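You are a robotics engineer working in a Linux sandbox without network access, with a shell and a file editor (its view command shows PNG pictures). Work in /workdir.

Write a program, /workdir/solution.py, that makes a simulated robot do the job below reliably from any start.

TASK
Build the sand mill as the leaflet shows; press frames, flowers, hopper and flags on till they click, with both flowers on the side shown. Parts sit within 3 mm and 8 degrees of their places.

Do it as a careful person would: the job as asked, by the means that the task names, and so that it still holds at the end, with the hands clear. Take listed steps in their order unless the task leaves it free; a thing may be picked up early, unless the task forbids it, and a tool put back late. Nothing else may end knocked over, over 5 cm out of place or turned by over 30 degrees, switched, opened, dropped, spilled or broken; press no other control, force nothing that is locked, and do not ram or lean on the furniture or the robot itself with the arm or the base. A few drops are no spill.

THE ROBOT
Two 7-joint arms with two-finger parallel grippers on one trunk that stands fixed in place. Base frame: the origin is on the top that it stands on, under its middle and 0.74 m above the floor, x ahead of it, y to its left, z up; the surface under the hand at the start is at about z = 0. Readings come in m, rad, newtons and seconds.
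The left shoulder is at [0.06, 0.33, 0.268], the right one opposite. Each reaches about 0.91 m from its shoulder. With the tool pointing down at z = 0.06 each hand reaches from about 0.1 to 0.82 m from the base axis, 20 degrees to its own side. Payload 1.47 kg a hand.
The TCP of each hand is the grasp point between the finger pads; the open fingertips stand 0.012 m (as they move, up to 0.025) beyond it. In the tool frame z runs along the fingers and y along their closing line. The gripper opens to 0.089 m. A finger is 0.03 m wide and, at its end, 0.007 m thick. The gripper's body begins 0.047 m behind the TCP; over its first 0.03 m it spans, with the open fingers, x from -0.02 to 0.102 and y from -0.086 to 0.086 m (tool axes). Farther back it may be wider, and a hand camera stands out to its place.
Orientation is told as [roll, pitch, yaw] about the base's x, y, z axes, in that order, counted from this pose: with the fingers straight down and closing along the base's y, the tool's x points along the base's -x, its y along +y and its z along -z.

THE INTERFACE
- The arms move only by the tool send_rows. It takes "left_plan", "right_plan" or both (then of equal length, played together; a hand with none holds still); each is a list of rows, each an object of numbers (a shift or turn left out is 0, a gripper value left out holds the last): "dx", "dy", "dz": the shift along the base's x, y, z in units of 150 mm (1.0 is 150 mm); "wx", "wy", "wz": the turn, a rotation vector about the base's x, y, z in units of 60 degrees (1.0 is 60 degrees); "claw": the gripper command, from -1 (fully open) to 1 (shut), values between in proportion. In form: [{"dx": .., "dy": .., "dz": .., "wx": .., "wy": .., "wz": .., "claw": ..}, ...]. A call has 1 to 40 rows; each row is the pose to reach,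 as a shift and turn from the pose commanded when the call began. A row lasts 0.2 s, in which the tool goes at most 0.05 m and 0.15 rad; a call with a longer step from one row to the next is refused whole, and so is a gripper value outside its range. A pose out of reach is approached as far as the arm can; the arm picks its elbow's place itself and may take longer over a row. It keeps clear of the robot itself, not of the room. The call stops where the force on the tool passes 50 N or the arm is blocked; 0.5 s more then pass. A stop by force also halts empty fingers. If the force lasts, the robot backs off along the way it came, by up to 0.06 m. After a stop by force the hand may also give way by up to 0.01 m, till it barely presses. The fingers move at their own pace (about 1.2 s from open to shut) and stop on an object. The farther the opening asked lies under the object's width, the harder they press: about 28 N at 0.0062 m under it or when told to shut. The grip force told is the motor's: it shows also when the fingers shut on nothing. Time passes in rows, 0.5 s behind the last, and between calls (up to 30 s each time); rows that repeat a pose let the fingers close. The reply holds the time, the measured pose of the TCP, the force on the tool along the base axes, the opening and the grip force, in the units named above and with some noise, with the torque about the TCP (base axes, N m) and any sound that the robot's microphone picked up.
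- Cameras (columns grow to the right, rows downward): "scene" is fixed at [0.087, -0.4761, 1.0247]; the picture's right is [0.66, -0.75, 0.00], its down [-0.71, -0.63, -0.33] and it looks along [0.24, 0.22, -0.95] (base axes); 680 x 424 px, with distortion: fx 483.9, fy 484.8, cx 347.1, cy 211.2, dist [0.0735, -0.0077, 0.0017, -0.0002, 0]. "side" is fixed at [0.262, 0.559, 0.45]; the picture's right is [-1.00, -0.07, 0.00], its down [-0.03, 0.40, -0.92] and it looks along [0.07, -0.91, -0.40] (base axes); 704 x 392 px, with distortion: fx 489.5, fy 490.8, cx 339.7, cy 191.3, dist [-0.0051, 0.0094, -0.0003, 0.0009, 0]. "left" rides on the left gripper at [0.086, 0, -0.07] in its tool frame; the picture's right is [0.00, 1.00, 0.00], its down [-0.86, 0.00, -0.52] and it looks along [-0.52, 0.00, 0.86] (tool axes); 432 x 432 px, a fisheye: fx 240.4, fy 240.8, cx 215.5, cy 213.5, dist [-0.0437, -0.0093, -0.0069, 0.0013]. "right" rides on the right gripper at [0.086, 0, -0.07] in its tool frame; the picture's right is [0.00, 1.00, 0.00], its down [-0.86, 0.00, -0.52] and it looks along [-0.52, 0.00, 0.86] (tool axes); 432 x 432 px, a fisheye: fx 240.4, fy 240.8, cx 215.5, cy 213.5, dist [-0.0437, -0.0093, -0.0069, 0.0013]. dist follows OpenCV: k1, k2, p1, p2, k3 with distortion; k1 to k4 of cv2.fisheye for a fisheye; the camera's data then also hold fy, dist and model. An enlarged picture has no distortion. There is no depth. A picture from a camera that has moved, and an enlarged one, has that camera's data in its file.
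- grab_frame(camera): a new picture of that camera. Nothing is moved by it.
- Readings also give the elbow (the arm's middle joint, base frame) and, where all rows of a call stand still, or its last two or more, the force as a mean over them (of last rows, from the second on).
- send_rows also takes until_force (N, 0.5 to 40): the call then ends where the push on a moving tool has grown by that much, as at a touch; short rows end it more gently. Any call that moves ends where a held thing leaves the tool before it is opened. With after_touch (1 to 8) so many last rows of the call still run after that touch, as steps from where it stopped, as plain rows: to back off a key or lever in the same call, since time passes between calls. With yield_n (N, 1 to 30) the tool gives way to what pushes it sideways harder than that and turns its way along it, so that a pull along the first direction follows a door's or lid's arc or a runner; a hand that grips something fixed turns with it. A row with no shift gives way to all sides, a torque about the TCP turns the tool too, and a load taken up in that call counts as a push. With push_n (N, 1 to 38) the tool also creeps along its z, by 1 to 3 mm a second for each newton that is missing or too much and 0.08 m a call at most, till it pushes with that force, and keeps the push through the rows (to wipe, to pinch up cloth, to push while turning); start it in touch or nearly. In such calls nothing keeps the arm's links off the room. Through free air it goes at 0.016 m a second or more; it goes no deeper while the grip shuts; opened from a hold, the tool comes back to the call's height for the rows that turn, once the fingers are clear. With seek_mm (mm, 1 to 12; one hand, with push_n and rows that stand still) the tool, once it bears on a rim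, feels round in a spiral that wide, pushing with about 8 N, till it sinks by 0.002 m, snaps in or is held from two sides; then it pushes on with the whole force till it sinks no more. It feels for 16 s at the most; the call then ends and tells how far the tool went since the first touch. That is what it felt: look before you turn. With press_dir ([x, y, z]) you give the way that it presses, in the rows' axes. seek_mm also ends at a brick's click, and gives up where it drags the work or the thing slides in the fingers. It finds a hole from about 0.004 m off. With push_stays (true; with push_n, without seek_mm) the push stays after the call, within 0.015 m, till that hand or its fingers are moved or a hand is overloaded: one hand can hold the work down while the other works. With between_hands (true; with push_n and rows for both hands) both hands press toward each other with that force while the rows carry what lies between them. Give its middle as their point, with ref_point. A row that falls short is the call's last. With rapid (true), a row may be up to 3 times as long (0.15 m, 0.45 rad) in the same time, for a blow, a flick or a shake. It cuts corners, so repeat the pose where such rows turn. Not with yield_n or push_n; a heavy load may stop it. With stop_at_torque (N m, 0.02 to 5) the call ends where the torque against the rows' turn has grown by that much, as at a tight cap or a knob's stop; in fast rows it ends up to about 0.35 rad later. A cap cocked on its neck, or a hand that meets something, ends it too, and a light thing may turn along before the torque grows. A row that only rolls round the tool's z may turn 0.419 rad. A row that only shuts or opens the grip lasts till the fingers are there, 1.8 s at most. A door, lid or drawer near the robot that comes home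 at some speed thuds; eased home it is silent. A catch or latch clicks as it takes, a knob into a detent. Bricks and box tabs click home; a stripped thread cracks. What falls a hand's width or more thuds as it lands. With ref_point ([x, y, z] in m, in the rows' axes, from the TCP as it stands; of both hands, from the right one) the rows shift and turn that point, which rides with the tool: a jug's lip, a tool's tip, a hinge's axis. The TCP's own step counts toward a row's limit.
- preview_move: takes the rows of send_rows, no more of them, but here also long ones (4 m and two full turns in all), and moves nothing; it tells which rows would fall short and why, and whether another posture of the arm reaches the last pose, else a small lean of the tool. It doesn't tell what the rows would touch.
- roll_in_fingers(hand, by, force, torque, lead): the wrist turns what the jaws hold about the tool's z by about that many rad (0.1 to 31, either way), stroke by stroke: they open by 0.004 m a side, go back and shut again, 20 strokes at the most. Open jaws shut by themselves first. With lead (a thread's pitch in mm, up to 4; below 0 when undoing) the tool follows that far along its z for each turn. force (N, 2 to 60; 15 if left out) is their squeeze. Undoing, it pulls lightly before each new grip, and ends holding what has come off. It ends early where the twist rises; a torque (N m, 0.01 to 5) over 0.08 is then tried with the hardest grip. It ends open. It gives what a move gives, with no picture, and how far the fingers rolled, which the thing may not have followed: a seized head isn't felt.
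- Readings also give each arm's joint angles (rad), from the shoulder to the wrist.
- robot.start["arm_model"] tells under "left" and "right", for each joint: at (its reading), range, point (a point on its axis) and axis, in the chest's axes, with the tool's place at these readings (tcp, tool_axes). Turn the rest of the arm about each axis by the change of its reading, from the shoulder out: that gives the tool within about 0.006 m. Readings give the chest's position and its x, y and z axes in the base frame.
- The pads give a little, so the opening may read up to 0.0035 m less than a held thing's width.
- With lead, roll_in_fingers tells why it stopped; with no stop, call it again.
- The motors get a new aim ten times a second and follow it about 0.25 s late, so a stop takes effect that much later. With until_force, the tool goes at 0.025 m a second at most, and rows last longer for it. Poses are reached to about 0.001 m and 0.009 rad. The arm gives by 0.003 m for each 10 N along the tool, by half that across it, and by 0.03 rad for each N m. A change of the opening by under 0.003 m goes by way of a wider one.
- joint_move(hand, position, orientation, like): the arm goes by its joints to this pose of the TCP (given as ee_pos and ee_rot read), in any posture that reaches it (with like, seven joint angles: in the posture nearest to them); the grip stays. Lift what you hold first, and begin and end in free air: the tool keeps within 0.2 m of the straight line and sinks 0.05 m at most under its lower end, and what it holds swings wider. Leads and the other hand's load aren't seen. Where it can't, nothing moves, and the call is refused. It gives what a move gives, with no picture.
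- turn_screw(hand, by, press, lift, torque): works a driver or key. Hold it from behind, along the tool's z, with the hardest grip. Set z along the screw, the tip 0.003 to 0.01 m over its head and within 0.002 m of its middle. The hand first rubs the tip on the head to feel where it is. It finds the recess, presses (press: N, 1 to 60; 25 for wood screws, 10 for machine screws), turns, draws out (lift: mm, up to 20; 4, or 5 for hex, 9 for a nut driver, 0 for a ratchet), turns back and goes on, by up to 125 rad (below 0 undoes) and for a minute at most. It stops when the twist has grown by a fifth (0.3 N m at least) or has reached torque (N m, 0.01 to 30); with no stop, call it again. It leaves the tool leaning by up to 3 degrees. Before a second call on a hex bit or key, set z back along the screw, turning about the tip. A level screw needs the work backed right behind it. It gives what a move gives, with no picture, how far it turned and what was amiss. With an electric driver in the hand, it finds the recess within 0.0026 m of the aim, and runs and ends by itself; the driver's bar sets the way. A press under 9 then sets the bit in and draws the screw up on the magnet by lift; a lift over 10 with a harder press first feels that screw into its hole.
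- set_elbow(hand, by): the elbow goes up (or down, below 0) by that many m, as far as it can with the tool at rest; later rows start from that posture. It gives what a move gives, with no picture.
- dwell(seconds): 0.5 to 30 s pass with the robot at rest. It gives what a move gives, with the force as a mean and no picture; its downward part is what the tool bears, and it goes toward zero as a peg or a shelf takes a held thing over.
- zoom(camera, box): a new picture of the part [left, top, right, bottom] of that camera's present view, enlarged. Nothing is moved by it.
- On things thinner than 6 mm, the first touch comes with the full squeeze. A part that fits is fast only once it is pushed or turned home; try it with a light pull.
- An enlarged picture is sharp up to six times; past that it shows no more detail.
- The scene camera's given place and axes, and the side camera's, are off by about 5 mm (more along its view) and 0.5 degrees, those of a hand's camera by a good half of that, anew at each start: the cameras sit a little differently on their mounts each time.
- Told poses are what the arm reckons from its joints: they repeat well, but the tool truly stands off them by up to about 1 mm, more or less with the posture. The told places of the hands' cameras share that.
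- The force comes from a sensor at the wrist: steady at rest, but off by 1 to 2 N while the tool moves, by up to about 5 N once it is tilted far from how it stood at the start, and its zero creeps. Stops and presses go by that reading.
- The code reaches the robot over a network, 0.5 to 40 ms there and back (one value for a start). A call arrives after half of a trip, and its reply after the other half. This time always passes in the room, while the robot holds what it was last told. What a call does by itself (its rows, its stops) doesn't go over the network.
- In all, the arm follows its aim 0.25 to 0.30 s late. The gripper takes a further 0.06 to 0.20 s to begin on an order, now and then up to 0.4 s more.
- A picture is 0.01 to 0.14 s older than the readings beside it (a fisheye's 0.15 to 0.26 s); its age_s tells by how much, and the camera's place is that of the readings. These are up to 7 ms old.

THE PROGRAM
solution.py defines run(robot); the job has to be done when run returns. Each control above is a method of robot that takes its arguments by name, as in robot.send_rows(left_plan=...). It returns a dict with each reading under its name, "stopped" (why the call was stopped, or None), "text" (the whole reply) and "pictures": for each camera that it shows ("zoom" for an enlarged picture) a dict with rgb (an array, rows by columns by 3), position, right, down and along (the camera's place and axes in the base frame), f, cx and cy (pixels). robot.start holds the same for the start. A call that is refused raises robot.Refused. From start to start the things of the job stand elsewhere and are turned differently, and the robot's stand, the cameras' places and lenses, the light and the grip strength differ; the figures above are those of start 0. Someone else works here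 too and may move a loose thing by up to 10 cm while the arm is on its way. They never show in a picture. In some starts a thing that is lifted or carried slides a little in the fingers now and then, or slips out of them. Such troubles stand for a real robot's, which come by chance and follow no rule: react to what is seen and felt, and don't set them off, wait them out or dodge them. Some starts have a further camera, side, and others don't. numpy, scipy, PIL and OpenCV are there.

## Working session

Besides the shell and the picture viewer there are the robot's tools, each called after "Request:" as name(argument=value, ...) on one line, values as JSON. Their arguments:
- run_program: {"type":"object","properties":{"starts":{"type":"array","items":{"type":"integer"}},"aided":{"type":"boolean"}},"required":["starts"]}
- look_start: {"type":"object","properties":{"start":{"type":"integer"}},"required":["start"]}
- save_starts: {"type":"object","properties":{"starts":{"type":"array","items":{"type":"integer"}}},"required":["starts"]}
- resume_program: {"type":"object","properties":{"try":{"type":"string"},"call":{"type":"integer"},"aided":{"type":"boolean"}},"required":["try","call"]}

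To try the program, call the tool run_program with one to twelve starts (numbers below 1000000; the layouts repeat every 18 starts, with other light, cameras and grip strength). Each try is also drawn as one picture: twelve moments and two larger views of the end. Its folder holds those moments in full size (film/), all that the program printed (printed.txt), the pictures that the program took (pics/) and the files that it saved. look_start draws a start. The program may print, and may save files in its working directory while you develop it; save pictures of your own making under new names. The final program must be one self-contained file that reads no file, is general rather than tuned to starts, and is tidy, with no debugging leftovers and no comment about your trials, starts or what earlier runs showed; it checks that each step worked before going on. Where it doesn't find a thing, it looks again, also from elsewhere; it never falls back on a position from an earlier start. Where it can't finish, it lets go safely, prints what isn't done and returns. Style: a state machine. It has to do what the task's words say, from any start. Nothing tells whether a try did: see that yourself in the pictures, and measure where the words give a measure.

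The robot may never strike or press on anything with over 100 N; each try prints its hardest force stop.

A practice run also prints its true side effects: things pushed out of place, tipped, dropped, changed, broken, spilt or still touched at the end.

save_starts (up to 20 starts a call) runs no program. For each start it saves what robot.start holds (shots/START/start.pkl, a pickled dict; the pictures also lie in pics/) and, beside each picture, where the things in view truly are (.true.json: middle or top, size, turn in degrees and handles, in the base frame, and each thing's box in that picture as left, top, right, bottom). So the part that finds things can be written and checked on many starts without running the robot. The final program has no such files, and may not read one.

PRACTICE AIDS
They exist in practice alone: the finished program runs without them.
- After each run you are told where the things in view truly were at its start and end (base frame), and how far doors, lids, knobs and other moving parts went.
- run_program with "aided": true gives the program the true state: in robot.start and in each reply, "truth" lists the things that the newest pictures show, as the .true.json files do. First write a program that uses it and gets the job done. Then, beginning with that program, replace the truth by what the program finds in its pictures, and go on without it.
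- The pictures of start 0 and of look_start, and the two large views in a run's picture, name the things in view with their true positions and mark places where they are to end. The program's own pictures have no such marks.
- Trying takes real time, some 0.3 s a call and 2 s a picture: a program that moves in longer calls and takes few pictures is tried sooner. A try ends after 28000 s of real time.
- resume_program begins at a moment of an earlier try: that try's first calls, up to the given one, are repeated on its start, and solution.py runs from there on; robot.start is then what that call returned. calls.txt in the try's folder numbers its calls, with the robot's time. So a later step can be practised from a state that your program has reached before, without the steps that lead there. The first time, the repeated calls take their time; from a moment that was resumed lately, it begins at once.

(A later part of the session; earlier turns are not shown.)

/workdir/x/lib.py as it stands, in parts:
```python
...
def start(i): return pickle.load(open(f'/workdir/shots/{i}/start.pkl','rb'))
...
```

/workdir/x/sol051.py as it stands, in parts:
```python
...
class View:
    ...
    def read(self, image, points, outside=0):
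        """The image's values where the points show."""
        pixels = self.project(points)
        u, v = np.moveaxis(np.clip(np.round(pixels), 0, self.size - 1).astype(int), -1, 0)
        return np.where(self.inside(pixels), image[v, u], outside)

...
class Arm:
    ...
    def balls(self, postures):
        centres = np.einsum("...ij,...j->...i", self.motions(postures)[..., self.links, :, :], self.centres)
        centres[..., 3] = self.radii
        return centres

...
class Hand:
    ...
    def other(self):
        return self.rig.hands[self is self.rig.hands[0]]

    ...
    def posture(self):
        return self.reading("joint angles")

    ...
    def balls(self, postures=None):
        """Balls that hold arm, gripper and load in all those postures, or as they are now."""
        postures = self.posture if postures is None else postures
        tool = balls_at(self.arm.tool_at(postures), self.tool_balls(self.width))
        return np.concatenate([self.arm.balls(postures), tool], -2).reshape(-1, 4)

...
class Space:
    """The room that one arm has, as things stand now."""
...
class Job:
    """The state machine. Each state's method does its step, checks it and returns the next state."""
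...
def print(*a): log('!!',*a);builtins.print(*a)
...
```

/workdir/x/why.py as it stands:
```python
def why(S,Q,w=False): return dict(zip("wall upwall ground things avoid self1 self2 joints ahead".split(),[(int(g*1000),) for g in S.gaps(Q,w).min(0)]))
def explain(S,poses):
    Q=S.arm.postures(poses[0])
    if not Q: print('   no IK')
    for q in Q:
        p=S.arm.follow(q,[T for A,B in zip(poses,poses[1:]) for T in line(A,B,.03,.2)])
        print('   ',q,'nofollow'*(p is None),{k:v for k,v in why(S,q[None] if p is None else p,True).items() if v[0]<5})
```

```bash
cd /workdir && cat x/lib.py; cat x/pl.py; cat > x/t13.py <<'E'
exec(open('x/ld.py').read())
import os
for i in sorted(int(d) for d in os.listdir('shots') if d.isdigit()):
    class Rb: start=start(i)
    J=Job(Rb)
    print(i,i%18,*[(h.posture.round(1).tolist(),{k:v[0] for k,v in why(Space(J.world,h,h.other.balls()),h.posture[None]).items() if v[0]<0}) for h in J.hands])
E
OMP_NUM_THREADS=1 timeout 400 python3 x/t13.py | sort -k2,2n -k1,1n
```

```text
import glob,pickle,json,sys,time
exec(''.join(open(f).read() for f in sorted(glob.glob('/workdir/src/*.py'))))
np.set_printoptions(suppress=True,precision=3,linewidth=170)
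def start(i): return pickle.load(open(f'/workdir/shots/{i}/start.pkl','rb'))
def arms(i):
    s=start(i);c=pose(s["chest position"], np.array(s["chest axes"]).T);return {h:Arm(s['arm_model'][h],c) for h in('left','right')}
def P3(T): return '(%s | %s)'%(' '.join('%.1f'%v for v in T[:3,3]/MM),' '.join('%.1f'%v for v in Rotation.from_matrix(T[:3,:3]).as_euler('xyz',degrees=True)))
def D3(A,B):
    d=gap(A,B);return '[%s | %s]'%(' '.join('%.2f'%v for v in d[0]/MM),' '.join('%.2f'%v for v in d[1]/DEG))
import warnings;warnings.filterwarnings('ignore',message='Gimbal')
PAL=np.array([(128,128,128),(0,0,0),(255,255,255),(160,120,80),(0,200,0),(0,180,180),(0,0,255),(150,0,200),(255,120,200),(255,0,0),(255,128,0),(255,255,0)],np.uint8)
def show(ims,cols,name='m0.png',size=(300,300)):
    ims=[cv2.resize(np.ascontiguousarray(i),size,interpolation=cv2.INTER_AREA) for i in ims];ims+=[0*ims[0]]*(-len(ims)%cols)
    cv2.imwrite(name,np.concatenate([np.concatenate(ims[k:k+cols],1) for k in range(0,len(ims),cols)])[...,::-1])
# offline planner walk-through from x/w*.pkl or a snapshot
exec(open('/workdir/x/lib.py').read())
K={k.name:k for k in KIT+[LEAFLET,RACK,STAND]}
def walk(J):
    W=J.world;t=time.time()
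    if not W.mill:
        base=next(p for p in W.loose if p.kind is BASE);W.site=choose_site(W,J.hands,base);print('site',P3(W.site),'base',P3(base.pose),'%.0fs'%(time.time()-t),flush=True)
        if W.site is base.pose: W.loose.remove(base);W.seats[0].filled=True
    out=[]
    try:
      for n in range(40):
        if not W.open_seats: break
        t=time.time();e=next_errand(W,J.hands);out.append('%s:%s%s%s(%d°,%.1f,%.0fs)'%(e.part.kind.name.split()[0],e.hand.name[0],'>HO'*e.handed_over,'' if e.seat else '>ASIDE',lean(e.part.pose@e.grasp.tool)/DEG,e.cost,time.time()-t))
        print(' ',out.pop(),end='',flush=True)
        if e.seat: W.loose.remove(e.part);e.seat.filled=True
        else: e.part.asides+=1;e.part.pose=Planner(W,J.hands,e.part).spot(e.hand,e.grasp)
    except Trouble as x: out.append('FAIL '+str(x))
    print(' ',*out,flush=True)
if __name__=='__main__':
  for a in sys.argv[1:]:
    if '_' in a:
        d=glob.glob(f'runs/{a}')[0];i=int(d.split('start')[1])%18;S=pickle.load(open(d+'/snap.pkl','rb'));s=[v for k,v in S.items() if k!='static' and v['state']=='PLAN'][0];S=S['static']
        parts=s['loose']+([('base',s['site'])] if s['filled'][0] else [])+S['fixtures'];C,low,high=S['clutter'].astype(float),S['low'],S['high']
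    else:
        i=int(a);parts,C,low,high=pickle.load(open(f'x/w{i}.pkl','rb'))
        sp=[T for n,T in parts if n=='spade'][0][:3,3]*(1,1,0);parts=[p for p in parts if p[0] not in('rake','spade')]
        parts+=[('spade',pose(sp+(0,0,.004))@turn(EZ*90*DEG)),('rake',pose(sp+(0,-.066,.004))@turn(EZ*90*DEG)),('stand',pose(sp-(0,.033,0))),('rack',pose(np.mean([T[:3,3]*(1,1,0) for n,T in parts if 'frame' in n],0)))]
    class Rb: start=start(i)
    J=Job(Rb);W=J.world;W.low,W.high,W.clutter,W.ground=low,high,C,0
    W.loose=[Part(K[n],T) for n,T in parts if K[n] in KIT];W.fixtures=[Part(K[n],T) for n,T in parts if K[n] not in KIT]
    for p in W.loose: p.pose=body_of(p).pose
    print(a,end=' ')
    try: walk(J)
    except Trouble as x: print(x)
0 0 ([0.5, 0.2, 0.2, 1.6, -0.0, 1.4, -2.4], {'ground': -9}) ([-1.5, -0.6, -0.1, 2.5, -0.0, 1.3, 1.6], {'ground': -65})
36 0 ([0.4, 0.2, 0.3, 1.7, -0.1, 1.3, -2.4], {'ground': -59}) ([-1.5, -0.6, -0.0, 2.3, -0.0, 1.5, 1.6], {})
54 0 ([0.8, 0.1, 0.1, 1.8, -0.0, 1.3, -2.3], {'ground': -42}) ([-1.4, -0.6, -0.1, 2.3, -0.0, 1.5, 1.6], {})
1 1 ([0.4, 0.0, 0.1, 1.9, -0.0, 1.2, -2.7], {'ground': -54}) ([-0.9, -0.4, 0.8, 2.2, 0.3, 1.2, 2.9], {'ground': -71})
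19 1 ([0.7, -0.1, 0.1, 1.9, 0.0, 1.3, -2.4], {'ground': -22}) ([-0.9, -0.7, 0.6, 2.3, 0.4, 1.5, 2.7], {'ground': -17})
37 1 ([0.6, -0.2, 0.1, 2.0, 0.0, 1.3, -2.4], {'ground': -15}) ([-1.4, -1.2, 0.9, 2.4, 0.8, 1.7, 2.3], {'ground': -63, 'ahead': -10})
55 1 ([0.5, -0.1, 0.1, 2.0, 0.0, 1.3, -2.6], {'ground': -45}) ([-1.0, -0.4, 0.8, 2.1, 0.3, 1.3, 2.8], {'ground': -33})
2 2 ([0.5, 0.1, 0.1, 1.9, -0.0, 1.1, -2.5], {'ground': -91}) ([-1.0, -0.6, 0.8, 2.3, 0.5, 1.3, 2.8], {'ground': -58})
20 2 ([0.4, 0.1, 0.2, 1.7, -0.0, 1.3, -2.5], {'ground': -25}) ([-1.8, -1.0, 0.9, 2.0, 0.8, 1.8, 2.2], {'wall': -32, 'ahead': -63})
38 2 ([0.7, -0.2, -0.0, 2.0, -0.0, 1.4, -2.5], {}) ([0.3, -0.5, -0.1, 2.2, -0.0, 1.4, -2.9], {'wall': -16, 'ground': -5})
56 2 ([0.7, -0.2, -0.0, 2.1, -0.0, 1.3, -2.4], {'ground': -41}) ([-1.0, -0.6, 0.7, 2.1, 0.3, 1.5, 2.7], {})
3 3 ([0.7, -0.2, -0.0, 2.1, -0.0, 1.2, -2.4], {'ground': -48}) ([-1.0, -0.6, 0.9, 2.4, 0.5, 1.3, 2.7], {'ground': -91})
21 3 ([0.3, 0.3, 0.4, 1.4, -0.1, 1.5, -2.5], {'ground': -1}) ([-0.9, -0.7, 0.5, 2.2, 0.3, 1.5, 2.7], {'wall': -9})
39 3 ([0.5, 0.0, 0.1, 2.0, -0.0, 1.1, -2.6], {'ground': -93}) ([-1.0, -0.7, 0.7, 2.2, 0.4, 1.5, 2.7], {})
57 3 ([0.4, 0.1, 0.2, 1.7, -0.0, 1.3, -2.5], {'ground': -31}) ([-1.3, -0.4, 1.1, 2.2, 0.4, 1.2, 2.8], {'ground': -87})
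4 4 ([0.8, 0.1, 0.1, 1.7, -0.0, 1.4, -2.3], {'ground': -13}) ([-1.0, -0.4, 0.3, 2.1, 0.1, 1.4, 2.4], {})
40 4 ([0.5, 0.2, 0.2, 1.6, -0.0, 1.3, -2.4], {'ground': -27}) ([-1.2, -0.6, -0.1, 2.3, -0.0, 1.5, 1.9], {})
58 4 ([0.8, 0.1, 0.1, 1.8, -0.0, 1.3, -2.3], {'ground': -37}) ([-1.2, -0.6, -0.1, 2.4, -0.0, 1.4, 1.9], {'ground': -32})
5 5 ([0.6, -0.1, -0.0, 2.0, -0.0, 1.2, -2.6], {'ground': -61}) ([0.3, -0.5, -0.1, 2.3, -0.0, 1.3, -2.9], {'wall': -11, 'ground': -47})
41 5 ([0.5, 0.0, 0.1, 1.9, 0.0, 1.2, -2.6], {'ground': -70}) ([-1.0, -0.4, 0.9, 2.1, 0.3, 1.3, 2.9], {'ground': -54})
59 5 ([0.6, -0.2, 0.0, 1.9, 0.0, 1.4, -2.5], {}) ([-1.0, -0.6, 0.9, 2.3, 0.5, 1.3, 2.8], {'ground': -85})
6 6 ([0.5, 0.2, 0.2, 1.8, -0.0, 1.2, -2.4], {'ground': -83}) ([-1.1, -0.5, 0.6, 2.1, 0.3, 1.5, 2.6], {})
42 6 ([0.6, 0.1, 0.1, 1.7, -0.0, 1.3, -2.4], {'ground': -47}) ([-1.0, -0.7, 0.4, 2.5, 0.2, 1.4, 2.4], {'ground': -53})
60 6 ([0.6, 0.3, 0.2, 1.4, -0.1, 1.4, -2.3], {'ground': -33}) ([-1.1, -0.4, 0.5, 2.2, 0.2, 1.3, 2.5], {'wall': -31, 'ground': -47})
7 7 ([0.6, -0.1, 0.1, 1.9, 0.0, 1.3, -2.4], {'ground': -12}) ([-1.5, -1.2, 0.7, 2.2, 0.7, 1.9, 2.2], {'ground': -8, 'ahead': -38})
25 7 ([0.6, -0.1, 0.1, 2.0, 0.0, 1.3, -2.4], {'ground': -41}) ([-0.8, -0.6, 0.5, 2.2, 0.3, 1.5, 2.7], {'wall': -3})
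43 7 ([0.4, 0.3, 0.3, 1.4, -0.1, 1.5, -2.4], {}) ([-0.9, -0.8, 0.5, 2.3, 0.3, 1.6, 2.6], {'wall': -16})
61 7 ([0.4, 0.1, 0.2, 1.9, -0.0, 1.2, -2.5], {'ground': -76}) ([-0.9, -0.6, 0.7, 2.1, 0.4, 1.5, 2.8], {})
8 8 ([0.5, 0.1, 0.2, 1.6, -0.0, 1.4, -2.5], {'ground': -1}) ([-0.9, -0.7, 0.4, 2.3, 0.3, 1.5, 2.6], {})
44 8 ([0.6, 0.3, 0.2, 1.7, -0.1, 1.2, -2.3], {'ground': -75}) ([-0.8, -0.6, 0.4, 2.2, 0.2, 1.5, 2.7], {})
62 8 ([0.8, 0.1, 0.1, 1.8, -0.0, 1.3, -2.3], {'ground': -37}) ([-1.0, -1.0, 0.5, 2.5, 0.4, 1.6, 2.5], {'ground': -25})
9 9 ([0.6, -0.1, 0.1, 1.9, 0.0, 1.4, -2.4], {}) ([-1.0, -0.7, 0.7, 2.2, 0.4, 1.5, 2.7], {'ground': -8})
45 9 ([0.5, 0.1, 0.2, 1.6, -0.0, 1.4, -2.5], {}) ([-0.8, -0.7, 0.7, 2.3, 0.4, 1.4, 2.8], {'ground': -28})
63 9 ([0.2, 0.2, 0.5, 1.7, -0.1, 1.2, -2.5], {'ground': -85}) ([-1.0, -0.6, 0.7, 2.1, 0.3, 1.4, 2.7], {'ground': -6})
10 10 ([0.4, 0.1, 0.2, 1.9, -0.0, 1.2, -2.5], {'ground': -77}) ([-1.6, -1.1, 1.0, 2.3, 0.8, 1.6, 2.3], {'ground': -69, 'ahead': -38})
46 10 ([0.2, 0.2, 0.5, 1.6, -0.1, 1.3, -2.5], {'ground': -50}) ([-0.8, -0.6, 0.5, 2.2, 0.3, 1.5, 2.7], {'wall': -4})
64 10 ([0.4, 0.1, 0.3, 1.7, -0.0, 1.4, -2.5], {'ground': -16}) ([-0.9, -0.7, 0.5, 2.2, 0.3, 1.5, 2.6], {'wall': -13})
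11 11 ([0.4, 0.2, 0.3, 1.5, -0.1, 1.5, -2.4], {}) ([-1.2, -1.1, 0.6, 2.4, 0.5, 1.7, 2.3], {'ground': -16})
47 11 ([0.6, -0.1, 0.2, 1.9, 0.0, 1.4, -2.4], {}) ([-1.1, -0.5, 0.5, 2.2, 0.3, 1.4, 2.5], {'wall': -34, 'ground': -20})
65 11 ([0.4, 0.1, 0.3, 1.8, -0.0, 1.3, -2.5], {'ground': -54}) ([-1.1, -0.6, 0.6, 2.2, 0.3, 1.5, 2.6], {})
12 12 ([0.2, 0.1, 0.4, 1.8, -0.1, 1.2, -2.5], {'ground': -69}) ([-0.9, -0.7, 0.5, 2.2, 0.3, 1.5, 2.6], {})
48 12 ([0.5, 0.1, 0.2, 1.6, -0.0, 1.4, -2.5], {}) ([0.6, -0.6, -0.3, 2.3, -0.2, 1.4, -2.8], {'wall': -19, 'ground': -18})
66 12 ([0.5, 0.0, 0.1, 1.9, -0.0, 1.2, -2.5], {'ground': -70}) ([-1.0, -0.6, 0.7, 2.1, 0.4, 1.5, 2.7], {})
13 13 ([0.8, 0.1, 0.1, 1.6, -0.0, 1.4, -2.2], {'ground': -9}) ([-1.5, -0.3, -0.0, 2.1, -0.0, 1.3, 1.6], {'ground': -24})
49 13 ([0.7, 0.0, 0.2, 1.7, -0.0, 1.4, -2.3], {'ground': -2}) ([-1.5, -0.3, -0.0, 2.0, -0.0, 1.4, 1.6], {'wall': -11})
67 13 ([0.7, 0.3, 0.1, 1.6, -0.0, 1.3, -2.3], {'ground': -67}) ([-1.4, -0.3, -0.1, 2.1, -0.0, 1.3, 1.6], {'wall': -5, 'ground': -16})
14 14 ([0.4, -0.0, 0.1, 2.0, 0.0, 1.2, -2.6], {'ground': -76}) ([0.3, -0.5, -0.0, 2.3, -0.0, 1.4, -2.9], {'wall': -9, 'ground': -14})
50 14 ([0.7, -0.2, -0.0, 2.0, -0.0, 1.3, -2.4], {'ground': -16}) ([-1.1, -0.3, 0.8, 1.9, 0.2, 1.4, 2.8], {'wall': -11})
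68 14 ([0.7, -0.2, -0.0, 2.0, -0.0, 1.4, -2.4], {}) ([-0.9, -0.6, 0.7, 2.3, 0.4, 1.4, 2.7], {'ground': -37})
15 15 ([0.8, 0.1, 0.1, 1.6, -0.0, 1.4, -2.3], {}) ([-0.9, -0.6, 0.4, 2.3, 0.2, 1.4, 2.6], {'wall': -8, 'ground': -14})
51 15 ([0.7, 0.2, 0.1, 1.6, -0.0, 1.4, -2.4], {'ground': -32}) ([-1.1, -1.1, 0.6, 2.5, 0.6, 1.7, 2.3], {'ground': -42})
69 15 ([0.8, 0.1, 0.1, 1.6, -0.0, 1.4, -2.3], {}) ([-1.0, -1.1, 0.4, 2.5, 0.4, 1.7, 2.4], {'ground': -4})
16 16 ([0.5, 0.1, 0.2, 1.7, -0.0, 1.3, -2.5], {'ground': -37}) ([-1.0, -0.6, 0.7, 2.2, 0.4, 1.4, 2.7], {'ground': -30})
52 16 ([0.1, 0.2, 0.5, 1.6, -0.1, 1.4, -2.5], {'ground': -20}) ([-1.0, -0.8, 0.6, 2.5, 0.4, 1.4, 2.5], {'ground': -75})
70 16 ([0.5, 0.1, 0.2, 1.7, -0.0, 1.4, -2.5], {'ground': -15}) ([-1.1, -1.1, 0.6, 2.5, 0.5, 1.7, 2.3], {'ground': -38})
17 17 ([0.8, 0.1, 0.1, 1.8, -0.0, 1.3, -2.3], {'ground': -43}) ([-0.9, -0.7, 0.6, 2.2, 0.4, 1.6, 2.7], {})
53 17 ([0.8, 0.0, 0.1, 1.8, -0.0, 1.3, -2.3], {'ground': -50}) ([-1.1, -0.5, 0.6, 2.2, 0.3, 1.3, 2.5], {'wall': -36, 'ground': -47})
71 17 ([0.7, 0.1, 0.2, 1.8, -0.0, 1.3, -2.3], {'ground': -32}) ([-1.1, -0.2, 0.8, 2.0, 0.2, 1.3, 2.8], {'wall': -2, 'ground': -35})
```

```bash
cd /workdir && grep -E '^(==|!!)' runs/051_start137/out.txt | cut -c1-100 | head -75 | grep -v PLAN; cat src/f_hand.py
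```

```text
== 0 SURVEY clicks 0
== 59 PICK_UP clicks 0 blue frame left seat 1  (394.7 239.9 15.9 | 0.0 -0.1 -0.0) lean 0 cost 0.1
== 68 INSERT clicks 0
== 90 INSPECT clicks 1
== 93 PICK_UP clicks 1 blue frame left seat 2  (394.5 139.2 15.9 | 0.7 0.0 179.4) lean 0 cost 0.1
== 104 INSERT clicks 1
== 124 INSPECT clicks 2
== 127 PICK_UP clicks 2 yellow wheel right seat 3  (289.6 100.9 31.8 | -90.0 -0.3 -175.2) lean 15 co
== 138 INSERT clicks 2
== 155 INSPECT clicks 2
== 158 PICK_UP clicks 2 floor left seat 4  (183.6 -161.0 -0.1 | 0.0 0.0 79.7) lean 0 cost 0.1
== 171 INSERT clicks 2
== 187 INSPECT clicks 2
== 190 PICK_UP clicks 2 teal frame left seat 5  (394.3 89.8 15.9 | -0.2 0.1 -0.2) lean 0 cost 0.1
== 201 INSERT clicks 2
== 220 INSPECT clicks 1
== 223 PICK_UP clicks 1 teal frame left seat 6  (394.4 189.6 15.9 | -0.3 0.0 0.0) lean 0 cost 0.1
== 234 INSERT clicks 1
== 252 INSPECT clicks 2
== 255 PICK_UP clicks 2 orange wheel right seat 7  (213.1 218.4 23.9 | -90.0 0.3 -160.3) lean 0 cost
== 267 INSERT clicks 2
== 284 INSPECT clicks 2
== 287 PICK_UP clicks 2 roof left seat 8  (356.4 -218.2 -0.1 | -0.1 0.0 -6.3) lean 0 cost 0.1
== 299 INSERT clicks 2
== 315 INSPECT clicks 2
== 318 PICK_UP clicks 2 flower right seat 9  (309.3 -366.1 21.9 | 0.0 -0.0 15.3) lean 19 cost 5.4
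== 328 INSERT clicks 2
== 360 INSPECT clicks 3
== 363 PICK_UP clicks 3 flower right seat 10  (269.1 -428.1 21.9 | 0.0 -0.0 29.9) lean 39 cost 6.8
== 374 INSERT clicks 3
== 405 INSPECT clicks 4
== 408 PICK_UP clicks 4 hopper right seat 11  (465.2 -321.2 -0.2 | 0.0 0.1 33.7) lean 0 cost 0.0
== 418 INSERT clicks 4
== 439 INSPECT clicks 5
== 442 PICK_UP clicks 5 rake right seat 12  (389.7 -428.5 3.9 | -0.2 -0.0 89.4) lean 44 cost 5.0
== 453 INSERT clicks 5
== 469 INSPECT clicks 5
== 472 PICK_UP clicks 5 spade right seat 13  (389.6 -362.2 3.9 | -0.2 -0.4 89.1) lean 24 cost 2.2
== 482 INSERT clicks 5
== 498 INSPECT clicks 5
== 501 PICK_UP clicks 5 flag left seat 14 HO (300.1 -286.8 5.7 | -110.2 -84.8 39.0) lean 1 cost 0.4
== 514 HAND_OVER clicks 5
== 528 INSERT clicks 5
== 558 INSPECT clicks 6
== 561 PICK_UP clicks 6 flag right seat 15 HO (456.9 -93.2 5.7 | -110.2 -84.8 -28.9) lean 1 cost 2.2
== 572 HAND_OVER clicks 6
== 588 INSERT clicks 6
== 617 INSPECT clicks 6
== 620 PICK_UP clicks 6 sieve right seat 16  (435.7 -135.1 0.1 | -0.0 -0.1 6.0) lean 0 cost 0.0
== 630 INSERT clicks 6
== 648 INSPECT clicks 6
== 651 PRESS_HOME clicks 6
== 902 PRESS_HOME clicks 6
== 926 PRESS_HOME clicks 6
== 968 RESEAT clicks 8
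# ---------------------------------------------------------------------------
# Driving the robot
# ---------------------------------------------------------------------------

OUT_OF_REACH = "out of reach"


class Trouble(Exception):
    """A step did not go as planned."""


class Lost(Trouble):
    """Something is not where it was thought to be."""


class Refusal(Trouble):
    """The robot would not do as it was told."""


class Hand:
    """One arm with its gripper and camera."""

    def __init__(self, rig, name):
        self.rig, self.name = rig, name
        start = rig.robot.start
        self.arm = Arm(start["arm_model"][name], pose(start["chest position"], np.array(start["chest axes"]).T))
        self.camera = Camera()
        self.first_view, self.first_pose = View(start["pictures"][name], self.camera), self.pose
        self.mount = inv(self.pose) @ self.first_view.told
        self.aim = self.pose
        self.exit = None                         # while it is in among things, the pose by which it gets out
        self.load, self.hold = None, np.eye(4)   # the part in the fingers, and its pose in the tool frame

    def reading(self, what):
        return np.array(self.rig.readings[f"{self.name}_{what}"], float)

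    @property
    def other(self):
        return self.rig.hands[self is self.rig.hands[0]]

    @property
    def pose(self):
        return pose(self.reading("ee_pos"), Rotation.from_euler("xyz", self.reading("ee_rot")).as_matrix()) @ TOOL_DOWN

    @property
    def posture(self):
        return self.reading("joint angles")

    @property
    def width(self):
        return float(np.clip(self.reading("width"), 0, WIDE_OPEN))

    @property
    def force(self):
        return self.reading("wrist_force")

    def tool_balls(self, width):
        """Balls that hold the gripper at that opening and its load, in the tool frame."""
        balls = box_balls(gripper_boxes(width), 36 * MM)
        if self.load:
            skin = apply(self.hold, self.load.kind.skin)
            balls = np.r_[balls, [(*point, 10 * MM) for point in skin[spread(skin, 20 * MM)]]]
        return balls

    def balls(self, postures=None):
        """Balls that hold arm, gripper and load in all those postures, or as they are now."""
        postures = self.posture if postures is None else postures
        tool = balls_at(self.arm.tool_at(postures), self.tool_balls(self.width))
        return np.concatenate([self.arm.balls(postures), tool], -2).reshape(-1, 4)

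    def looking(self, target, azimuth, elevation, distance):
        """The tool's pose that lets the camera look at the target. The azimuth counts toward the hand's own side."""
        axes = (turn(EZ * azimuth * DEG * -self.arm.mirror) @ turn(EY * elevation * DEG))[:3, [1, 2, 0]]
        return pose(target - axes[:, 2] * distance, axes) @ inv(self.mount)

    def view_from(self, tool):
        """What the camera's geometry would be with the tool at that pose."""
        view = self.first_view.copy()
        view.told = tool @ self.mount
        return view

    def rows(self, poses, width=None):
        """The poses as an argument of send_rows."""
        plan = []
        for T in poses:
            by, vector = gap(self.aim, T)
            plan.append(dict(zip(("dx", "dy", "dz", "wx", "wy", "wz"), np.r_[by / 0.15, vector / (60 * DEG)].tolist())))
            if width is not None:
                plan[-1]["claw"] = float(np.clip(1 - 2 * width / WIDE_OPEN, -1, 1))
        return {f"{self.name}_plan": plan}

    def lift_off(self, width):
        """End a push: let the strain go where the tool stands, and back away along the fingers."""
        poses = [self.pose, self.pose @ shift(z=-4 * MM), self.pose @ shift(z=-10 * MM)]
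        self.aim = self.pose if self.rig.call("send_rows", **self.rows(poses, width))["stopped"] else poses[-1]

    def glide(self, goal, step=15 * MM, width=None, **options):
        """Go straight to the goal. Tells whether a touch that the options wait for ended it."""
        for _ in range(6):
            poses = line(self.aim, goal, step, 0.1)
            stopped = self.rig.call("send_rows", **self.rows(poses[:40], width), **options)["stopped"]
            if not stopped:
                self.aim = poses[:40][-1]
                if len(poses) <= 40:
                    return False
            elif "as much as was asked" in stopped:
                way = unit(gap(self.aim, goal)[0])
                self.aim = moved(self.aim, way * (gap(self.aim, self.pose)[0] @ way))
                return True
            else:
                self.aim = self.pose
                if self.load or "left the tool" not in stopped:
                    break
        raise (Refusal if stopped == OUT_OF_REACH else Lost)(f"the {self.name} hand was stopped: {stopped}")

    def feel(self, goal, force=3, step=1 * MM):
        """Go gently toward the goal till the tool touches something. Tells how much of the way is left."""
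        self.glide(goal, step, until_force=force)
        return norm(gap(self.aim, goal)[0])

    def grip(self, width):
        self.rig.call("send_rows", **self.rows([self.aim] * 2, width))

    def jump(self, posture, goal):
        """Go by the joints to the goal, in about that posture."""
        angles = Rotation.from_matrix((goal @ TOOL_DOWN)[:3, :3]).as_euler("xyz")
        reply = self.rig.call("joint_move", hand=self.name, position=goal[:3, 3].tolist(),
                              orientation=angles.tolist(), like=np.asarray(posture).tolist())
        self.aim = self.pose if reply["stopped"] else goal
        if reply["stopped"]:
            raise Lost(f"the {self.name} arm was stopped: {reply['stopped']}")


class Push:
    """A hand's push in one direction, from where it is aimed at the start."""

    def __init__(self, hand, way):
        self.hand, self.way = hand, way
        self.start, self.onward = hand.aim, 0.0
        self.free_force, self.free_moment = hand.force, hand.reading("moment")

    @property
    def force(self):
        return max(0.0, (self.free_force - self.hand.force) @ self.way)

    @property
    def depth(self):
        return gap(self.start, self.hand.pose)[0] @ self.way

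    def advance(self):
        """Aim a little farther. Empty fingers also roll, till both bear alike."""
        hand = self.hand
        self.onward = max(self.depth, self.onward if self.force < 0.6 else -math.inf) + 0.4 * MM
        if not hand.load:
            axis = unit(np.cross(hand.pose[:3, 1], self.way))
            roll = 0.03 * (hand.reading("moment") - self.free_moment) @ axis
            self.start = turn(axis * roll, apply(self.start, (-15 * MM, 0, tip_reach(hand.width)))) @ self.start

    def aim(self, load):
        """The aim at which the yielding arm keeps to its line while its fingertips push with that load."""
        hand, T = self.hand, moved(self.start, self.way * self.onward)
        return moved(T, *hand.arm.give(hand.posture, self.way * load, T[:3, 2] * tip_reach(hand.width)))


class Rig:
    """The robot: its newest readings, its hands and its cameras."""

    def __init__(self, robot):
        self.robot = robot
        self.readings = dict(robot.start)
        self.snaps = self.pops = 0   # how often joints were heard to click, and to come open again
        self.at_rest = True
        self.hands = [Hand(self, "left"), Hand(self, "right")]

    @property
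    def clicks(self):
        return self.snaps - self.pops

    def call(self, control, **arguments):
        try:
            reply = getattr(self.robot, control)(**arguments)
        except self.robot.Refused as refusal:
            raise Refusal(f"{control} was refused: {refusal}") from None
        self.readings.update(reply)
        heard = " ".join(re.findall("heard:.*", reply["text"]))
        self.snaps += heard.count("snap") + heard.count("click")
        self.pops += heard.count("pop")
        self.at_rest = control in ("dwell", "zoom", "grab_frame")
        if OUT_OF_REACH in reply["text"] and not reply["stopped"]:
            return {**reply, "stopped": OUT_OF_REACH}
        return reply

    def step(self, aims, relax=False):
        """Take some hands at once to aims close by, and let the forces settle. They may first let their strain go."""
        plans = {}
        for hand, aim in aims.items():
            plans.update(hand.rows([hand.pose if relax else aim, aim, aim]))
        stopped = self.call("send_rows", **plans)["stopped"]
        for hand, aim in aims.items():
            hand.aim = hand.pose if stopped else aim

    def view(self, picture, hand):
        own, other = (apply(h.pose, box_triangles(gripper_boxes(h.width)[:end], 1 * MM))
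                      for h, end in ((hand, -2), (hand.other, None)))
        balls = [h.arm.balls(h.posture) for h in self.hands]
        return View(picture, hand.camera, np.r_[own, other], np.concatenate(balls + [TRUNK_BALLS]))

    def picture(self, control, hand, **arguments):
        if not self.at_rest:
            self.call("dwell", seconds=0.5)
        pictures = self.call(control, camera=hand.name, **arguments)["pictures"]
        return self.view(next(iter(pictures.values())), hand)

    def wide_view(self, hand):
        view = self.picture("grab_frame", hand)
        view.balance()
        return view

    def close_view(self, hand, points, margin=8 * MM):
        """An enlarged view of the points from a hand's camera, or None if it does not look their way."""
        lens = hand.view_from(hand.pose)
        rays = apply(inv(lens.pose), points)
        rays = rays[(unit(rays)[:, 2] > math.cos(50 * DEG)) & (unit(rays)[:, 1] < 0.5)]
        if len(rays) < 0.4 * len(points):
            return None
        slopes = rays[:, :2] / rays[:, 2:]
        middle, half = (slopes.min(0) + slopes.max(0)) / 2, np.ptp(slopes, axis=0).max() / 2 + margin / rays[:, 2].mean()
        ends = lens.project(apply(lens.pose, [(*(middle + (0, side * half)), 1) for side in (-1, 1)]), rim=np.inf)
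        box = np.clip([ends[:, 0].mean() - 12, ends[0, 1], ends[:, 0].mean() + 12, ends[1, 1] + 1], 0, lens.size[0])
        return self.picture("zoom", hand, box=box.astype(int).tolist())
```

```bash
cd /workdir && sed -n '/^== 588 INSERT/,/^== 617/p' runs/051_start137/out.txt | cut -c1-230 | tail -16; sed -n '/^== 651 PRESS/,/^== 902 PLAN/p' runs/051_start137/out.txt | cut -c1-230 | head -70
```

```text
   #602 t=890.5 cpu 0.2 joint_move  right (293.9 -148.5 251.4 | 40.2 0.1 3.1) F[0.0, 0.1, -0.1] w0.0/22 q[-0.60 -0.97 0.54 2.72 1.08 1.67 2.66] dq 0.03
   #603 t=891.6 cpu 0.0 send_rows  right (292.5 -128.9 228.3 | 39.9 0.1 3.3) F[0.0, 0.3, 0.0] w0.0/23
  fit65 roof s 0.73 c 0.89 n 457 v2 (312.8 -52.8 169.3 | -0.1 -0.0 -86.9) moved [-0.6 -0.3 -0.4 | -0.0 0.1 -0.0]
  fit65 floor s 0.78 c 0.91 n 704 v2 (313.5 -52.5 95.5 | 0.0 -0.0 93.0) moved [0.1 -0.0 -0.3 | 0.0 0.0 -0.1]
  CHECK roof 0.7 mm 0.1 deg (0.3 -0.7 169.6 | -0.1 -0.0 0.1)
   #607 t=894.8 cpu 0.6 send_rows  right (292.0 -114.3 210.0 | 40.0 0.0 3.2) F[0.0, 0.2, 0.1] w0.0/23
   #608 t=897.2 cpu 0.0 send_rows  right (291.7 -109.6 205.3 | 40.0 0.0 3.2) F[0.2, 0.3, 0.1] w0.0/23
   #609 t=898.1 cpu 0.0 send_rows  left (318.3 -10.4 269.7 | -0.1 -0.1 -176.3) F[0.0, 0.4, -0.3] w6.5/28
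   #610 t=900.7 cpu 0.0 send_rows until_force=3 left (318.3 -10.5 260.9 | -0.1 -0.2 -176.3) F[0.1, 0.1, -0.2] w6.5/27
   #612 t=902.8 cpu 0.0 send_rows  left (318.5 -10.6 259.9 | -0.1 -0.1 -176.3) F[0.2, 0.2, -0.2] w6.5/27
   #613 t=904.0 cpu 0.0 send_rows  left (318.1 -10.3 258.4 | -0.1 -0.2 -176.3) F[0.1, 0.0, 0.2] w6.5/27 heard: snap
   #614 t=905.3 cpu 0.0 send_rows  left (318.1 -10.3 258.4 | -0.1 -0.2 -176.8) F[0.2, 0.0, -0.2] w18.7/0 heard: pop
   #615 t=906.5 cpu 0.0 send_rows  left (318.3 -9.4 268.7 | -0.1 -0.2 -176.8) F[0.3, 0.3, -0.5] w18.7/0
   #616 t=908.0 cpu 0.0 send_rows  left (318.5 -10.1 318.5 | 0.0 -0.2 -176.8) F[0.0, 0.4, -0.1] w18.7/0
   #617 t=910.0 cpu 0.0 send_rows  right (293.7 -148.7 251.9 | 40.0 0.0 3.2) F[0.1, 0.5, -0.3] w0.0/22
== 617 INSPECT clicks 6
== 651 PRESS_HOME clicks 6
   #652 t=967.4 cpu 0.8 send_rows  left (179.6 -41.2 320.6 | 0.1 -39.0 -5.0) F[-0.2, 0.5, -0.7] w43.9/0
   #653 t=970.3 cpu 0.5 joint_move  left (84.9 95.7 129.0 | 31.0 44.6 55.1) F[0.7, 0.8, 0.5] w43.9/0 q[0.76 -0.29 0.00 2.81 0.77 1.32 -2.12] dq 0.01
   #654 t=972.3 cpu 0.0 joint_move  left (307.4 68.9 152.0 | -0.1 72.1 93.0) F[0.2, 2.3, 0.1] w43.9/0 q[0.25 -0.22 -0.01 2.91 1.69 1.16 -2.67] dq 0.01
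   #655 t=973.4 cpu 0.0 send_rows  left (308.3 40.3 142.3 | -0.2 72.1 92.8) F[0.3, 2.5, -0.1] w43.9/0
  fit71 floor s 0.82 c 0.96 n 223 v2 (311.7 -53.5 96.5 | 0.4 -0.5 92.9) moved [-1.7 -1.0 0.7 | 0.5 0.4 -0.2]
  fit71 base s 0.64 c 0.92 n 761 v2 (312.3 -53.1 0.4 | 0.0 -0.0 -86.7) moved [-1.2 -0.6 0.4 | -0.0 -0.0 0.2]
  CHECK floor 0.8 mm 0.8 deg (0.4 -0.6 96.1 | 0.4 -0.6 179.5)
   #659 t=976.8 cpu 1.0 send_rows  right (313.0 -52.5 311.2 | -0.0 -0.7 -147.1) F[-0.1, 0.4, 0.4] w43.7/0
   #660 t=979.4 cpu 1.0 joint_move  right (492.9 -172.8 326.5 | -6.3 31.1 -150.4) F[-0.3, 0.3, 0.1] w43.7/0 q[0.22 -0.42 0.04 2.36 0.38 0.73 -0.51] dq 0.01
   #661 t=982.6 cpu 0.0 joint_move  right (319.9 -172.9 152.3 | 0.1 71.9 -86.6) F[-0.3, 0.4, -0.1] w43.7/0 q[-0.18 -0.10 -0.06 2.78 1.17 1.41 -2.69] dq 0.06
   #662 t=983.7 cpu 0.0 send_rows  right (318.1 -144.7 142.7 | 0.0 71.9 -86.7) F[-0.2, 0.1, 0.1] w43.7/0
  fit72 floor s 0.74 c 0.84 n 183 v2 (312.3 -52.9 96.0 | 0.1 0.4 92.5) moved [-1.1 -0.4 0.2 | -0.4 0.0 -0.6]
  fit72 base s 0.63 c 0.90 n 472 v2 (312.8 -51.9 0.1 | 0.0 0.0 -87.0) moved [-0.6 0.6 0.1 | 0.0 -0.0 -0.1]
  CHECK floor 1.1 mm 0.7 deg (1.0 -0.5 95.9 | 0.1 0.4 179.4)
   #666 t=988.4 cpu 1.4 send_rows  left (309.0 10.9 134.7 | 0.8 71.5 93.9) F[0.0, 2.1, -0.1] w43.9/0
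   #667 t=990.6 cpu 0.0 send_rows  right (314.8 -116.4 134.2 | -0.2 71.8 -87.7) F[-0.2, 0.3, -0.2] w43.7/0
   #668 t=991.7 cpu 0.0 send_rows  left (309.1 10.9 132.7 | 0.9 71.5 93.9) F[0.3, 2.1, -0.1] w43.9/0 right (315.1 -116.6 132.1 | -0.1 71.8 -87.7) F[-0.1, 0.5, -0.1] w43.7/0
   #670 t=993.9 cpu 0.0 send_rows  left (308.9 10.7 131.4 | 0.9 71.5 94.0) F[0.3, 2.1, 0.0] w43.9/0 right (315.0 -116.6 131.0 | -0.1 71.8 -87.7) F[-0.3, 0.4, -0.1] w43.7/0
   #671 t=995.0 cpu 0.0 send_rows  left (308.8 10.8 130.9 | 0.9 71.5 94.0) F[0.3, 2.1, -0.1] w43.9/0 right (314.9 -116.6 130.5 | -0.1 71.8 -87.7) F[-0.2, 0.4, -0.1] w43.7/0
   #672 t=996.2 cpu 0.0 send_rows  left (309.1 10.8 129.5 | 0.9 71.5 93.9) F[0.0, 2.2, 0.4] w43.9/0 right (315.1 -116.8 130.1 | -0.1 71.8 -87.7) F[-0.1, 0.5, -0.1] w43.7/0
   #673 t=997.3 cpu 0.0 send_rows  left (309.3 10.8 129.4 | 0.4 71.6 93.5) F[-0.4, 2.3, 2.8] w43.9/0 right (315.1 -116.8 130.2 | -0.1 71.8 -87.7) F[-0.1, 0.5, -0.1] w43.7/0
   #674 t=998.5 cpu 0.0 send_rows  left (309.3 10.8 129.4 | 0.4 71.6 93.5) F[-0.1, 2.2, 2.8] w43.9/0 right (315.2 -116.8 129.7 | -0.1 71.9 -87.7) F[-0.5, 0.5, 2.5] w43.7/0
   #675 t=999.6 cpu 0.0 send_rows  left (309.5 10.8 129.3 | 0.4 71.5 93.6) F[-0.3, 3.1, 7.2] w43.9/0 right (315.5 -116.6 129.9 | -0.1 71.8 -87.6) F[-1.1, 0.6, 6.9] w43.7/0 heard: snap
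   #676 t=1000.8 cpu 0.0 send_rows  left (309.5 10.7 129.3 | 0.1 71.6 92.9) F[0.2, 3.2, 13.1] w43.9/0 right (315.3 -116.8 129.8 | 0.3 71.9 -87.4) F[0.5, 1.5, 11.1] w43.7/0 heard: snap
   #677 t=1001.9 cpu 0.0 send_rows  left (309.4 10.8 129.3 | 0.2 71.6 93.1) F[-0.1, 2.3, 18.4] w43.9/0 right (315.5 -116.9 129.7 | -0.2 71.9 -87.8) F[-0.5, 1.5, 16.8] w43.7/0
   #678 t=1003.0 cpu 0.0 send_rows  left (309.0 10.6 132.3 | 0.4 71.5 93.3) F[-0.1, 2.4, 0.0] w43.9/0 right (315.7 -116.7 132.8 | -0.3 71.9 -87.9) F[-0.2, 0.5, -0.4] w43.7/0 heard: pop
   #679 t=1004.2 cpu 0.0 send_rows  left (309.3 10.6 132.4 | 0.4 71.6 93.2) F[0.1, 2.3, 0.0] w43.9/0 right (314.5 -116.5 131.7 | -0.3 71.9 -87.9) F[-0.1, 0.4, -0.2] w43.7/0
   #681 t=1006.4 cpu 0.0 send_rows  left (309.5 10.9 131.4 | 1.9 71.4 94.6) F[0.2, 2.1, 0.0] w43.9/0 right (314.8 -116.4 130.8 | -0.2 71.9 -87.8) F[0.0, 0.4, -0.3] w43.7/0
   #682 t=1007.5 cpu 0.0 send_rows  left (309.4 10.8 130.6 | 1.9 71.4 94.6) F[0.1, 2.1, -0.1] w43.9/0 right (314.7 -116.5 130.8 | -0.3 71.9 -87.9) F[-0.1, 0.3, -0.4] w43.7/0
   #683 t=1008.7 cpu 0.0 send_rows  left (309.5 11.0 129.7 | 1.8 71.4 94.5) F[0.2, 2.1, 0.8] w43.9/0 right (314.7 -116.5 129.8 | -0.2 71.9 -87.8) F[-0.1, 0.3, -0.2] w43.7/0 heard: pop
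   #684 t=1009.8 cpu 0.0 send_rows  left (309.2 11.2 129.5 | 1.3 71.5 94.1) F[1.2, 2.1, 2.6] w43.9/0 right (314.6 -116.4 129.8 | -0.3 71.9 -87.9) F[-0.1, 0.3, -0.3] w43.7/0
   #685 t=1011.0 cpu 0.0 send_rows  left (309.1 10.9 129.4 | 0.6 71.6 93.5) F[0.3, 3.8, 3.5] w43.9/0 right (314.9 -116.7 129.6 | -0.2 71.6 -87.7) F[-0.9, -0.6, 3.6] w43.7/0
   #686 t=1012.1 cpu 0.0 send_rows  left (309.0 10.8 129.5 | 0.2 71.4 93.1) F[0.4, 2.7, 8.0] w44.4/1 right (314.9 -116.6 129.5 | 0.1 71.7 -87.5) F[0.0, -0.1, 5.6] w43.7/0 heard: snap
   #687 t=1013.3 cpu 0.0 send_rows  left (308.9 10.6 129.4 | -0.0 71.6 93.0) F[0.6, 3.7, 11.9] w44.4/1 right (314.9 -116.6 129.6 | 0.1 71.9 -87.4) F[-1.1, -0.5, 9.2] w43.7/0 heard: snap
   #688 t=1014.4 cpu 0.0 send_rows  left (309.0 10.6 129.4 | 0.3 71.4 93.2) F[0.5, 1.5, 15.3] w44.4/1 right (314.9 -116.4 129.6 | 0.2 71.5 -87.4) F[-0.7, -0.5, 14.7] w43.7/0
   #689 t=1015.6 cpu 0.0 send_rows  left (308.9 10.7 129.3 | 0.1 71.6 93.1) F[0.7, 2.1, 19.2] w44.4/1 right (314.8 -116.5 129.6 | 0.0 71.6 -87.5) F[0.7, 1.0, 16.5] w43.7/0
   #690 t=1016.7 cpu 0.0 send_rows  left (309.4 10.3 132.2 | -0.1 71.8 92.9) F[0.2, 2.5, 0.0] w43.9/0 right (314.7 -116.6 132.7 | 0.0 71.6 -87.5) F[-0.1, 0.3, -0.1] w43.7/0 heard: pop
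   #691 t=1017.9 cpu 0.0 send_rows  left (309.3 10.4 133.2 | 1.4 71.7 94.3) F[0.3, 2.2, 0.0] w43.9/0 right (314.9 -116.7 132.8 | 0.0 71.6 -87.5) F[0.0, 0.4, -0.3] w43.7/0
   #693 t=1020.0 cpu 0.0 send_rows  left (309.1 10.5 131.7 | 1.4 71.7 94.3) F[0.3, 2.1, 0.0] w43.9/0 right (314.7 -116.5 131.9 | 0.0 71.6 -87.5) F[-0.1, 0.3, -0.3] w43.7/0
   #694 t=1021.2 cpu 0.0 send_rows  left (309.1 10.5 130.9 | 1.4 71.7 94.3) F[0.1, 2.2, 0.0] w43.9/0 right (314.6 -116.5 131.9 | 0.0 71.6 -87.5) F[-0.3, 0.3, -0.3] w43.7/0
   #695 t=1022.3 cpu 0.0 send_rows  left (309.2 10.5 130.5 | 1.4 71.7 94.3) F[0.4, 2.4, -0.1] w43.9/0 right (314.8 -116.7 130.7 | 0.0 71.6 -87.5) F[0.0, 0.4, -0.2] w43.7/0
   #696 t=1023.5 cpu 0.0 send_rows  left (309.2 10.5 130.5 | 1.4 71.7 94.3) F[0.3, 2.2, -0.2] w43.9/0 right (314.7 -116.7 130.7 | 0.0 71.6 -87.5) F[0.0, 0.4, -0.3] w43.7/0
   #697 t=1024.6 cpu 0.0 send_rows  left (309.0 10.5 129.7 | 1.2 71.7 94.1) F[0.0, 2.2, 1.2] w43.9/0 right (314.7 -116.6 130.0 | -0.0 71.6 -87.4) F[-0.1, 0.2, 1.2] w43.7/0
   #698 t=1025.8 cpu 0.0 send_rows  left (308.7 10.4 129.8 | 1.3 71.3 94.3) F[1.1, 1.4, 2.9] w43.9/0 right (314.7 -116.6 130.0 | 0.1 71.7 -87.3) F[-0.5, 0.4, 3.3] w43.7/0
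   #699 t=1026.9 cpu 0.0 send_rows  left (308.7 10.4 129.6 | 1.0 71.4 93.9) F[0.6, 2.0, 4.9] w43.9/0 right (314.7 -116.6 129.9 | 0.2 71.8 -87.2) F[0.2, 0.0, 5.5] w43.7/1
   #700 t=1028.1 cpu 0.0 send_rows  left (308.6 10.4 129.6 | -0.0 71.5 93.1) F[0.8, 2.8, 9.6] w43.9/0 right (314.9 -116.6 129.8 | -0.2 71.8 -87.6) F[-0.6, -0.4, 8.3] w43.7/0 heard: snap
   #701 t=1029.2 cpu 0.0 send_rows  left (308.5 10.5 129.5 | -0.1 71.7 93.0) F[1.0, 1.4, 12.8] w43.9/0 right (314.7 -116.6 129.8 | 0.2 71.8 -87.2) F[0.0, -0.5, 11.3] w43.7/0
   #702 t=1030.4 cpu 0.0 send_rows  left (308.5 10.5 129.5 | 0.1 71.6 93.2) F[1.3, 1.7, 16.6] w43.9/0 right (314.8 -116.4 129.7 | 0.2 71.6 -87.2) F[-1.3, -0.8, 17.6] w43.7/1
   #703 t=1031.5 cpu 0.0 send_rows  left (308.8 10.4 133.0 | 0.1 71.6 93.0) F[0.3, 1.7, -0.1] w43.9/0 right (314.4 -116.5 132.7 | 0.2 71.6 -87.2) F[-0.1, 0.2, -0.3] w43.7/0 heard: pop
   #704 t=1032.7 cpu 0.0 send_rows  left (309.1 10.4 133.1 | 1.5 71.5 94.5) F[0.3, 1.9, 0.0] w43.9/0 right (314.5 -116.6 132.8 | 0.2 71.6 -87.2) F[0.0, 0.2, -0.2] w43.7/0
   #706 t=1034.8 cpu 0.0 send_rows  left (308.7 10.4 132.1 | 1.6 71.5 94.6) F[0.3, 2.1, 0.0] w43.9/0 right (314.7 -116.6 131.7 | 0.2 71.6 -87.1) F[-0.1, 0.4, -0.2] w43.7/0
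   #707 t=1036.0 cpu 0.0 send_rows  left (308.7 10.5 132.1 | 1.6 71.5 94.6) F[0.3, 2.0, -0.1] w43.9/0 right (314.5 -116.5 130.6 | 0.2 71.6 -87.1) F[-0.1, 0.2, -0.2] w43.7/0
   #708 t=1037.1 cpu 0.0 send_rows  left (309.0 10.4 131.0 | 1.6 71.5 94.6) F[0.1, 2.1, 0.0] w43.9/0 right (314.4 -116.5 130.6 | 0.2 71.6 -87.2) F[-0.2, 0.3, -0.2] w43.7/0
   #709 t=1038.3 cpu 0.0 send_rows  left (308.9 10.4 130.5 | 1.6 71.5 94.6) F[0.3, 2.1, -0.1] w43.9/0 right (314.5 -116.5 129.9 | 0.1 71.7 -87.2) F[-0.3, 0.2, 0.8] w43.7/0
   #710 t=1039.4 cpu 0.0 send_rows  left (308.7 10.6 130.0 | 1.6 71.5 94.6) F[0.3, 1.9, 0.0] w43.9/0 right (314.5 -116.5 129.9 | 0.1 71.7 -87.2) F[-0.1, 0.3, 1.1] w43.7/0
   #711 t=1040.5 cpu 0.0 send_rows  left (308.7 10.6 130.0 | 1.6 71.5 94.6) F[0.3, 2.0, 0.0] w43.9/0 right (314.5 -116.5 129.9 | 0.1 71.7 -87.2) F[-0.1, 0.4, 1.1] w43.7/0
   #712 t=1041.7 cpu 0.0 send_rows  left (308.8 10.6 129.6 | 1.3 71.5 94.2) F[-0.2, 2.0, 2.4] w43.9/0 right (314.5 -116.5 129.9 | 0.1 71.7 -87.3) F[-0.1, 0.3, 1.1] w43.7/0
   #713 t=1042.8 cpu 0.0 send_rows  left (308.8 10.6 129.5 | 1.0 71.6 94.0) F[-0.5, 2.4, 3.4] w43.9/0 right (314.6 -116.5 129.9 | 0.1 71.8 -87.3) F[-0.6, 0.2, 3.4] w43.7/0
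   #714 t=1044.0 cpu 0.0 send_rows  left (308.8 10.5 129.6 | 0.7 71.4 93.7) F[-0.2, 2.8, 6.9] w43.9/0 right (314.8 -116.4 129.9 | -0.1 71.6 -87.4) F[-1.3, -0.1, 6.5] w43.7/0
   #715 t=1045.2 cpu 0.0 send_rows  left (308.8 10.5 129.7 | 0.3 71.6 93.3) F[-0.2, 1.3, 11.3] w43.9/0 right (314.8 -116.5 129.7 | 0.1 71.8 -87.2) F[-1.4, -0.9, 11.7] w43.7/0 heard: snap
   #716 t=1046.3 cpu 0.0 send_rows  left (308.8 10.6 129.7 | 0.3 71.4 93.4) F[0.9, 1.5, 16.7] w43.9/0 right (314.9 -116.3 129.6 | -0.3 71.7 -87.6) F[-1.4, -1.1, 17.2] w43.9/0
   #717 t=1047.5 cpu 0.0 send_rows  left (309.2 10.8 133.1 | 0.5 71.3 93.5) F[0.2, 2.1, -0.2] w43.9/0 right (314.6 -116.3 132.7 | -0.5 71.7 -87.8) F[-0.1, 0.1, -0.3] w43.7/0 heard: pop
   #718 t=1048.6 cpu 0.0 send_rows  left (309.3 10.8 133.1 | 0.6 71.4 93.6) F[0.1, 2.0, 0.0] w43.9/0 right (314.7 -116.3 132.9 | -0.4 71.7 -87.7) F[-0.2, 0.1, -0.3] w43.7/0
   #720 t=1050.8 cpu 0.0 send_rows  left (308.2 11.0 132.1 | 0.6 71.4 93.6) F[0.1, 2.3, -0.3] w43.9/0 right (314.9 -116.4 131.7 | -0.4 71.7 -87.7) F[-0.2, 0.4, -0.2] w43.7/0
   #721 t=1051.9 cpu 0.0 send_rows  left (308.3 11.0 132.2 | 0.6 71.4 93.6) F[0.1, 2.1, -0.2] w43.9/0 right (314.9 -116.4 130.8 | -0.4 71.7 -87.7) F[-0.2, 0.3, -0.3] w43.7/0
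   #722 t=1053.0 cpu 0.0 send_rows  left (308.2 10.8 131.2 | 0.6 71.4 93.6) F[0.1, 2.1, 0.1] w43.9/0 right (314.9 -116.4 130.8 | -0.4 71.7 -87.7) F[-0.3, 0.1, -0.3] w43.7/0
   #723 t=1054.2 cpu 0.0 send_rows  left (308.2 10.8 131.2 | 0.6 71.4 93.6) F[0.4, 2.1, 0.0] w43.9/0 right (314.7 -116.4 129.8 | -0.3 71.7 -87.6) F[-0.2, 0.2, 0.3] w43.7/0 heard: pop
   #724 t=1055.3 cpu 0.0 send_rows  left (308.2 11.0 130.0 | 0.6 71.4 93.6) F[0.3, 2.2, -0.1] w43.9/0 right (314.7 -116.4 129.8 | -0.3 71.7 -87.6) F[-0.2, 0.2, 0.1] w43.7/0
   #725 t=1056.5 cpu 0.0 send_rows  left (308.2 11.0 130.0 | 0.6 71.4 93.6) F[0.2, 2.2, -0.1] w43.9/0 right (314.8 -116.4 129.7 | -0.1 71.8 -87.4) F[-0.6, 0.0, 2.8] w43.7/0
```

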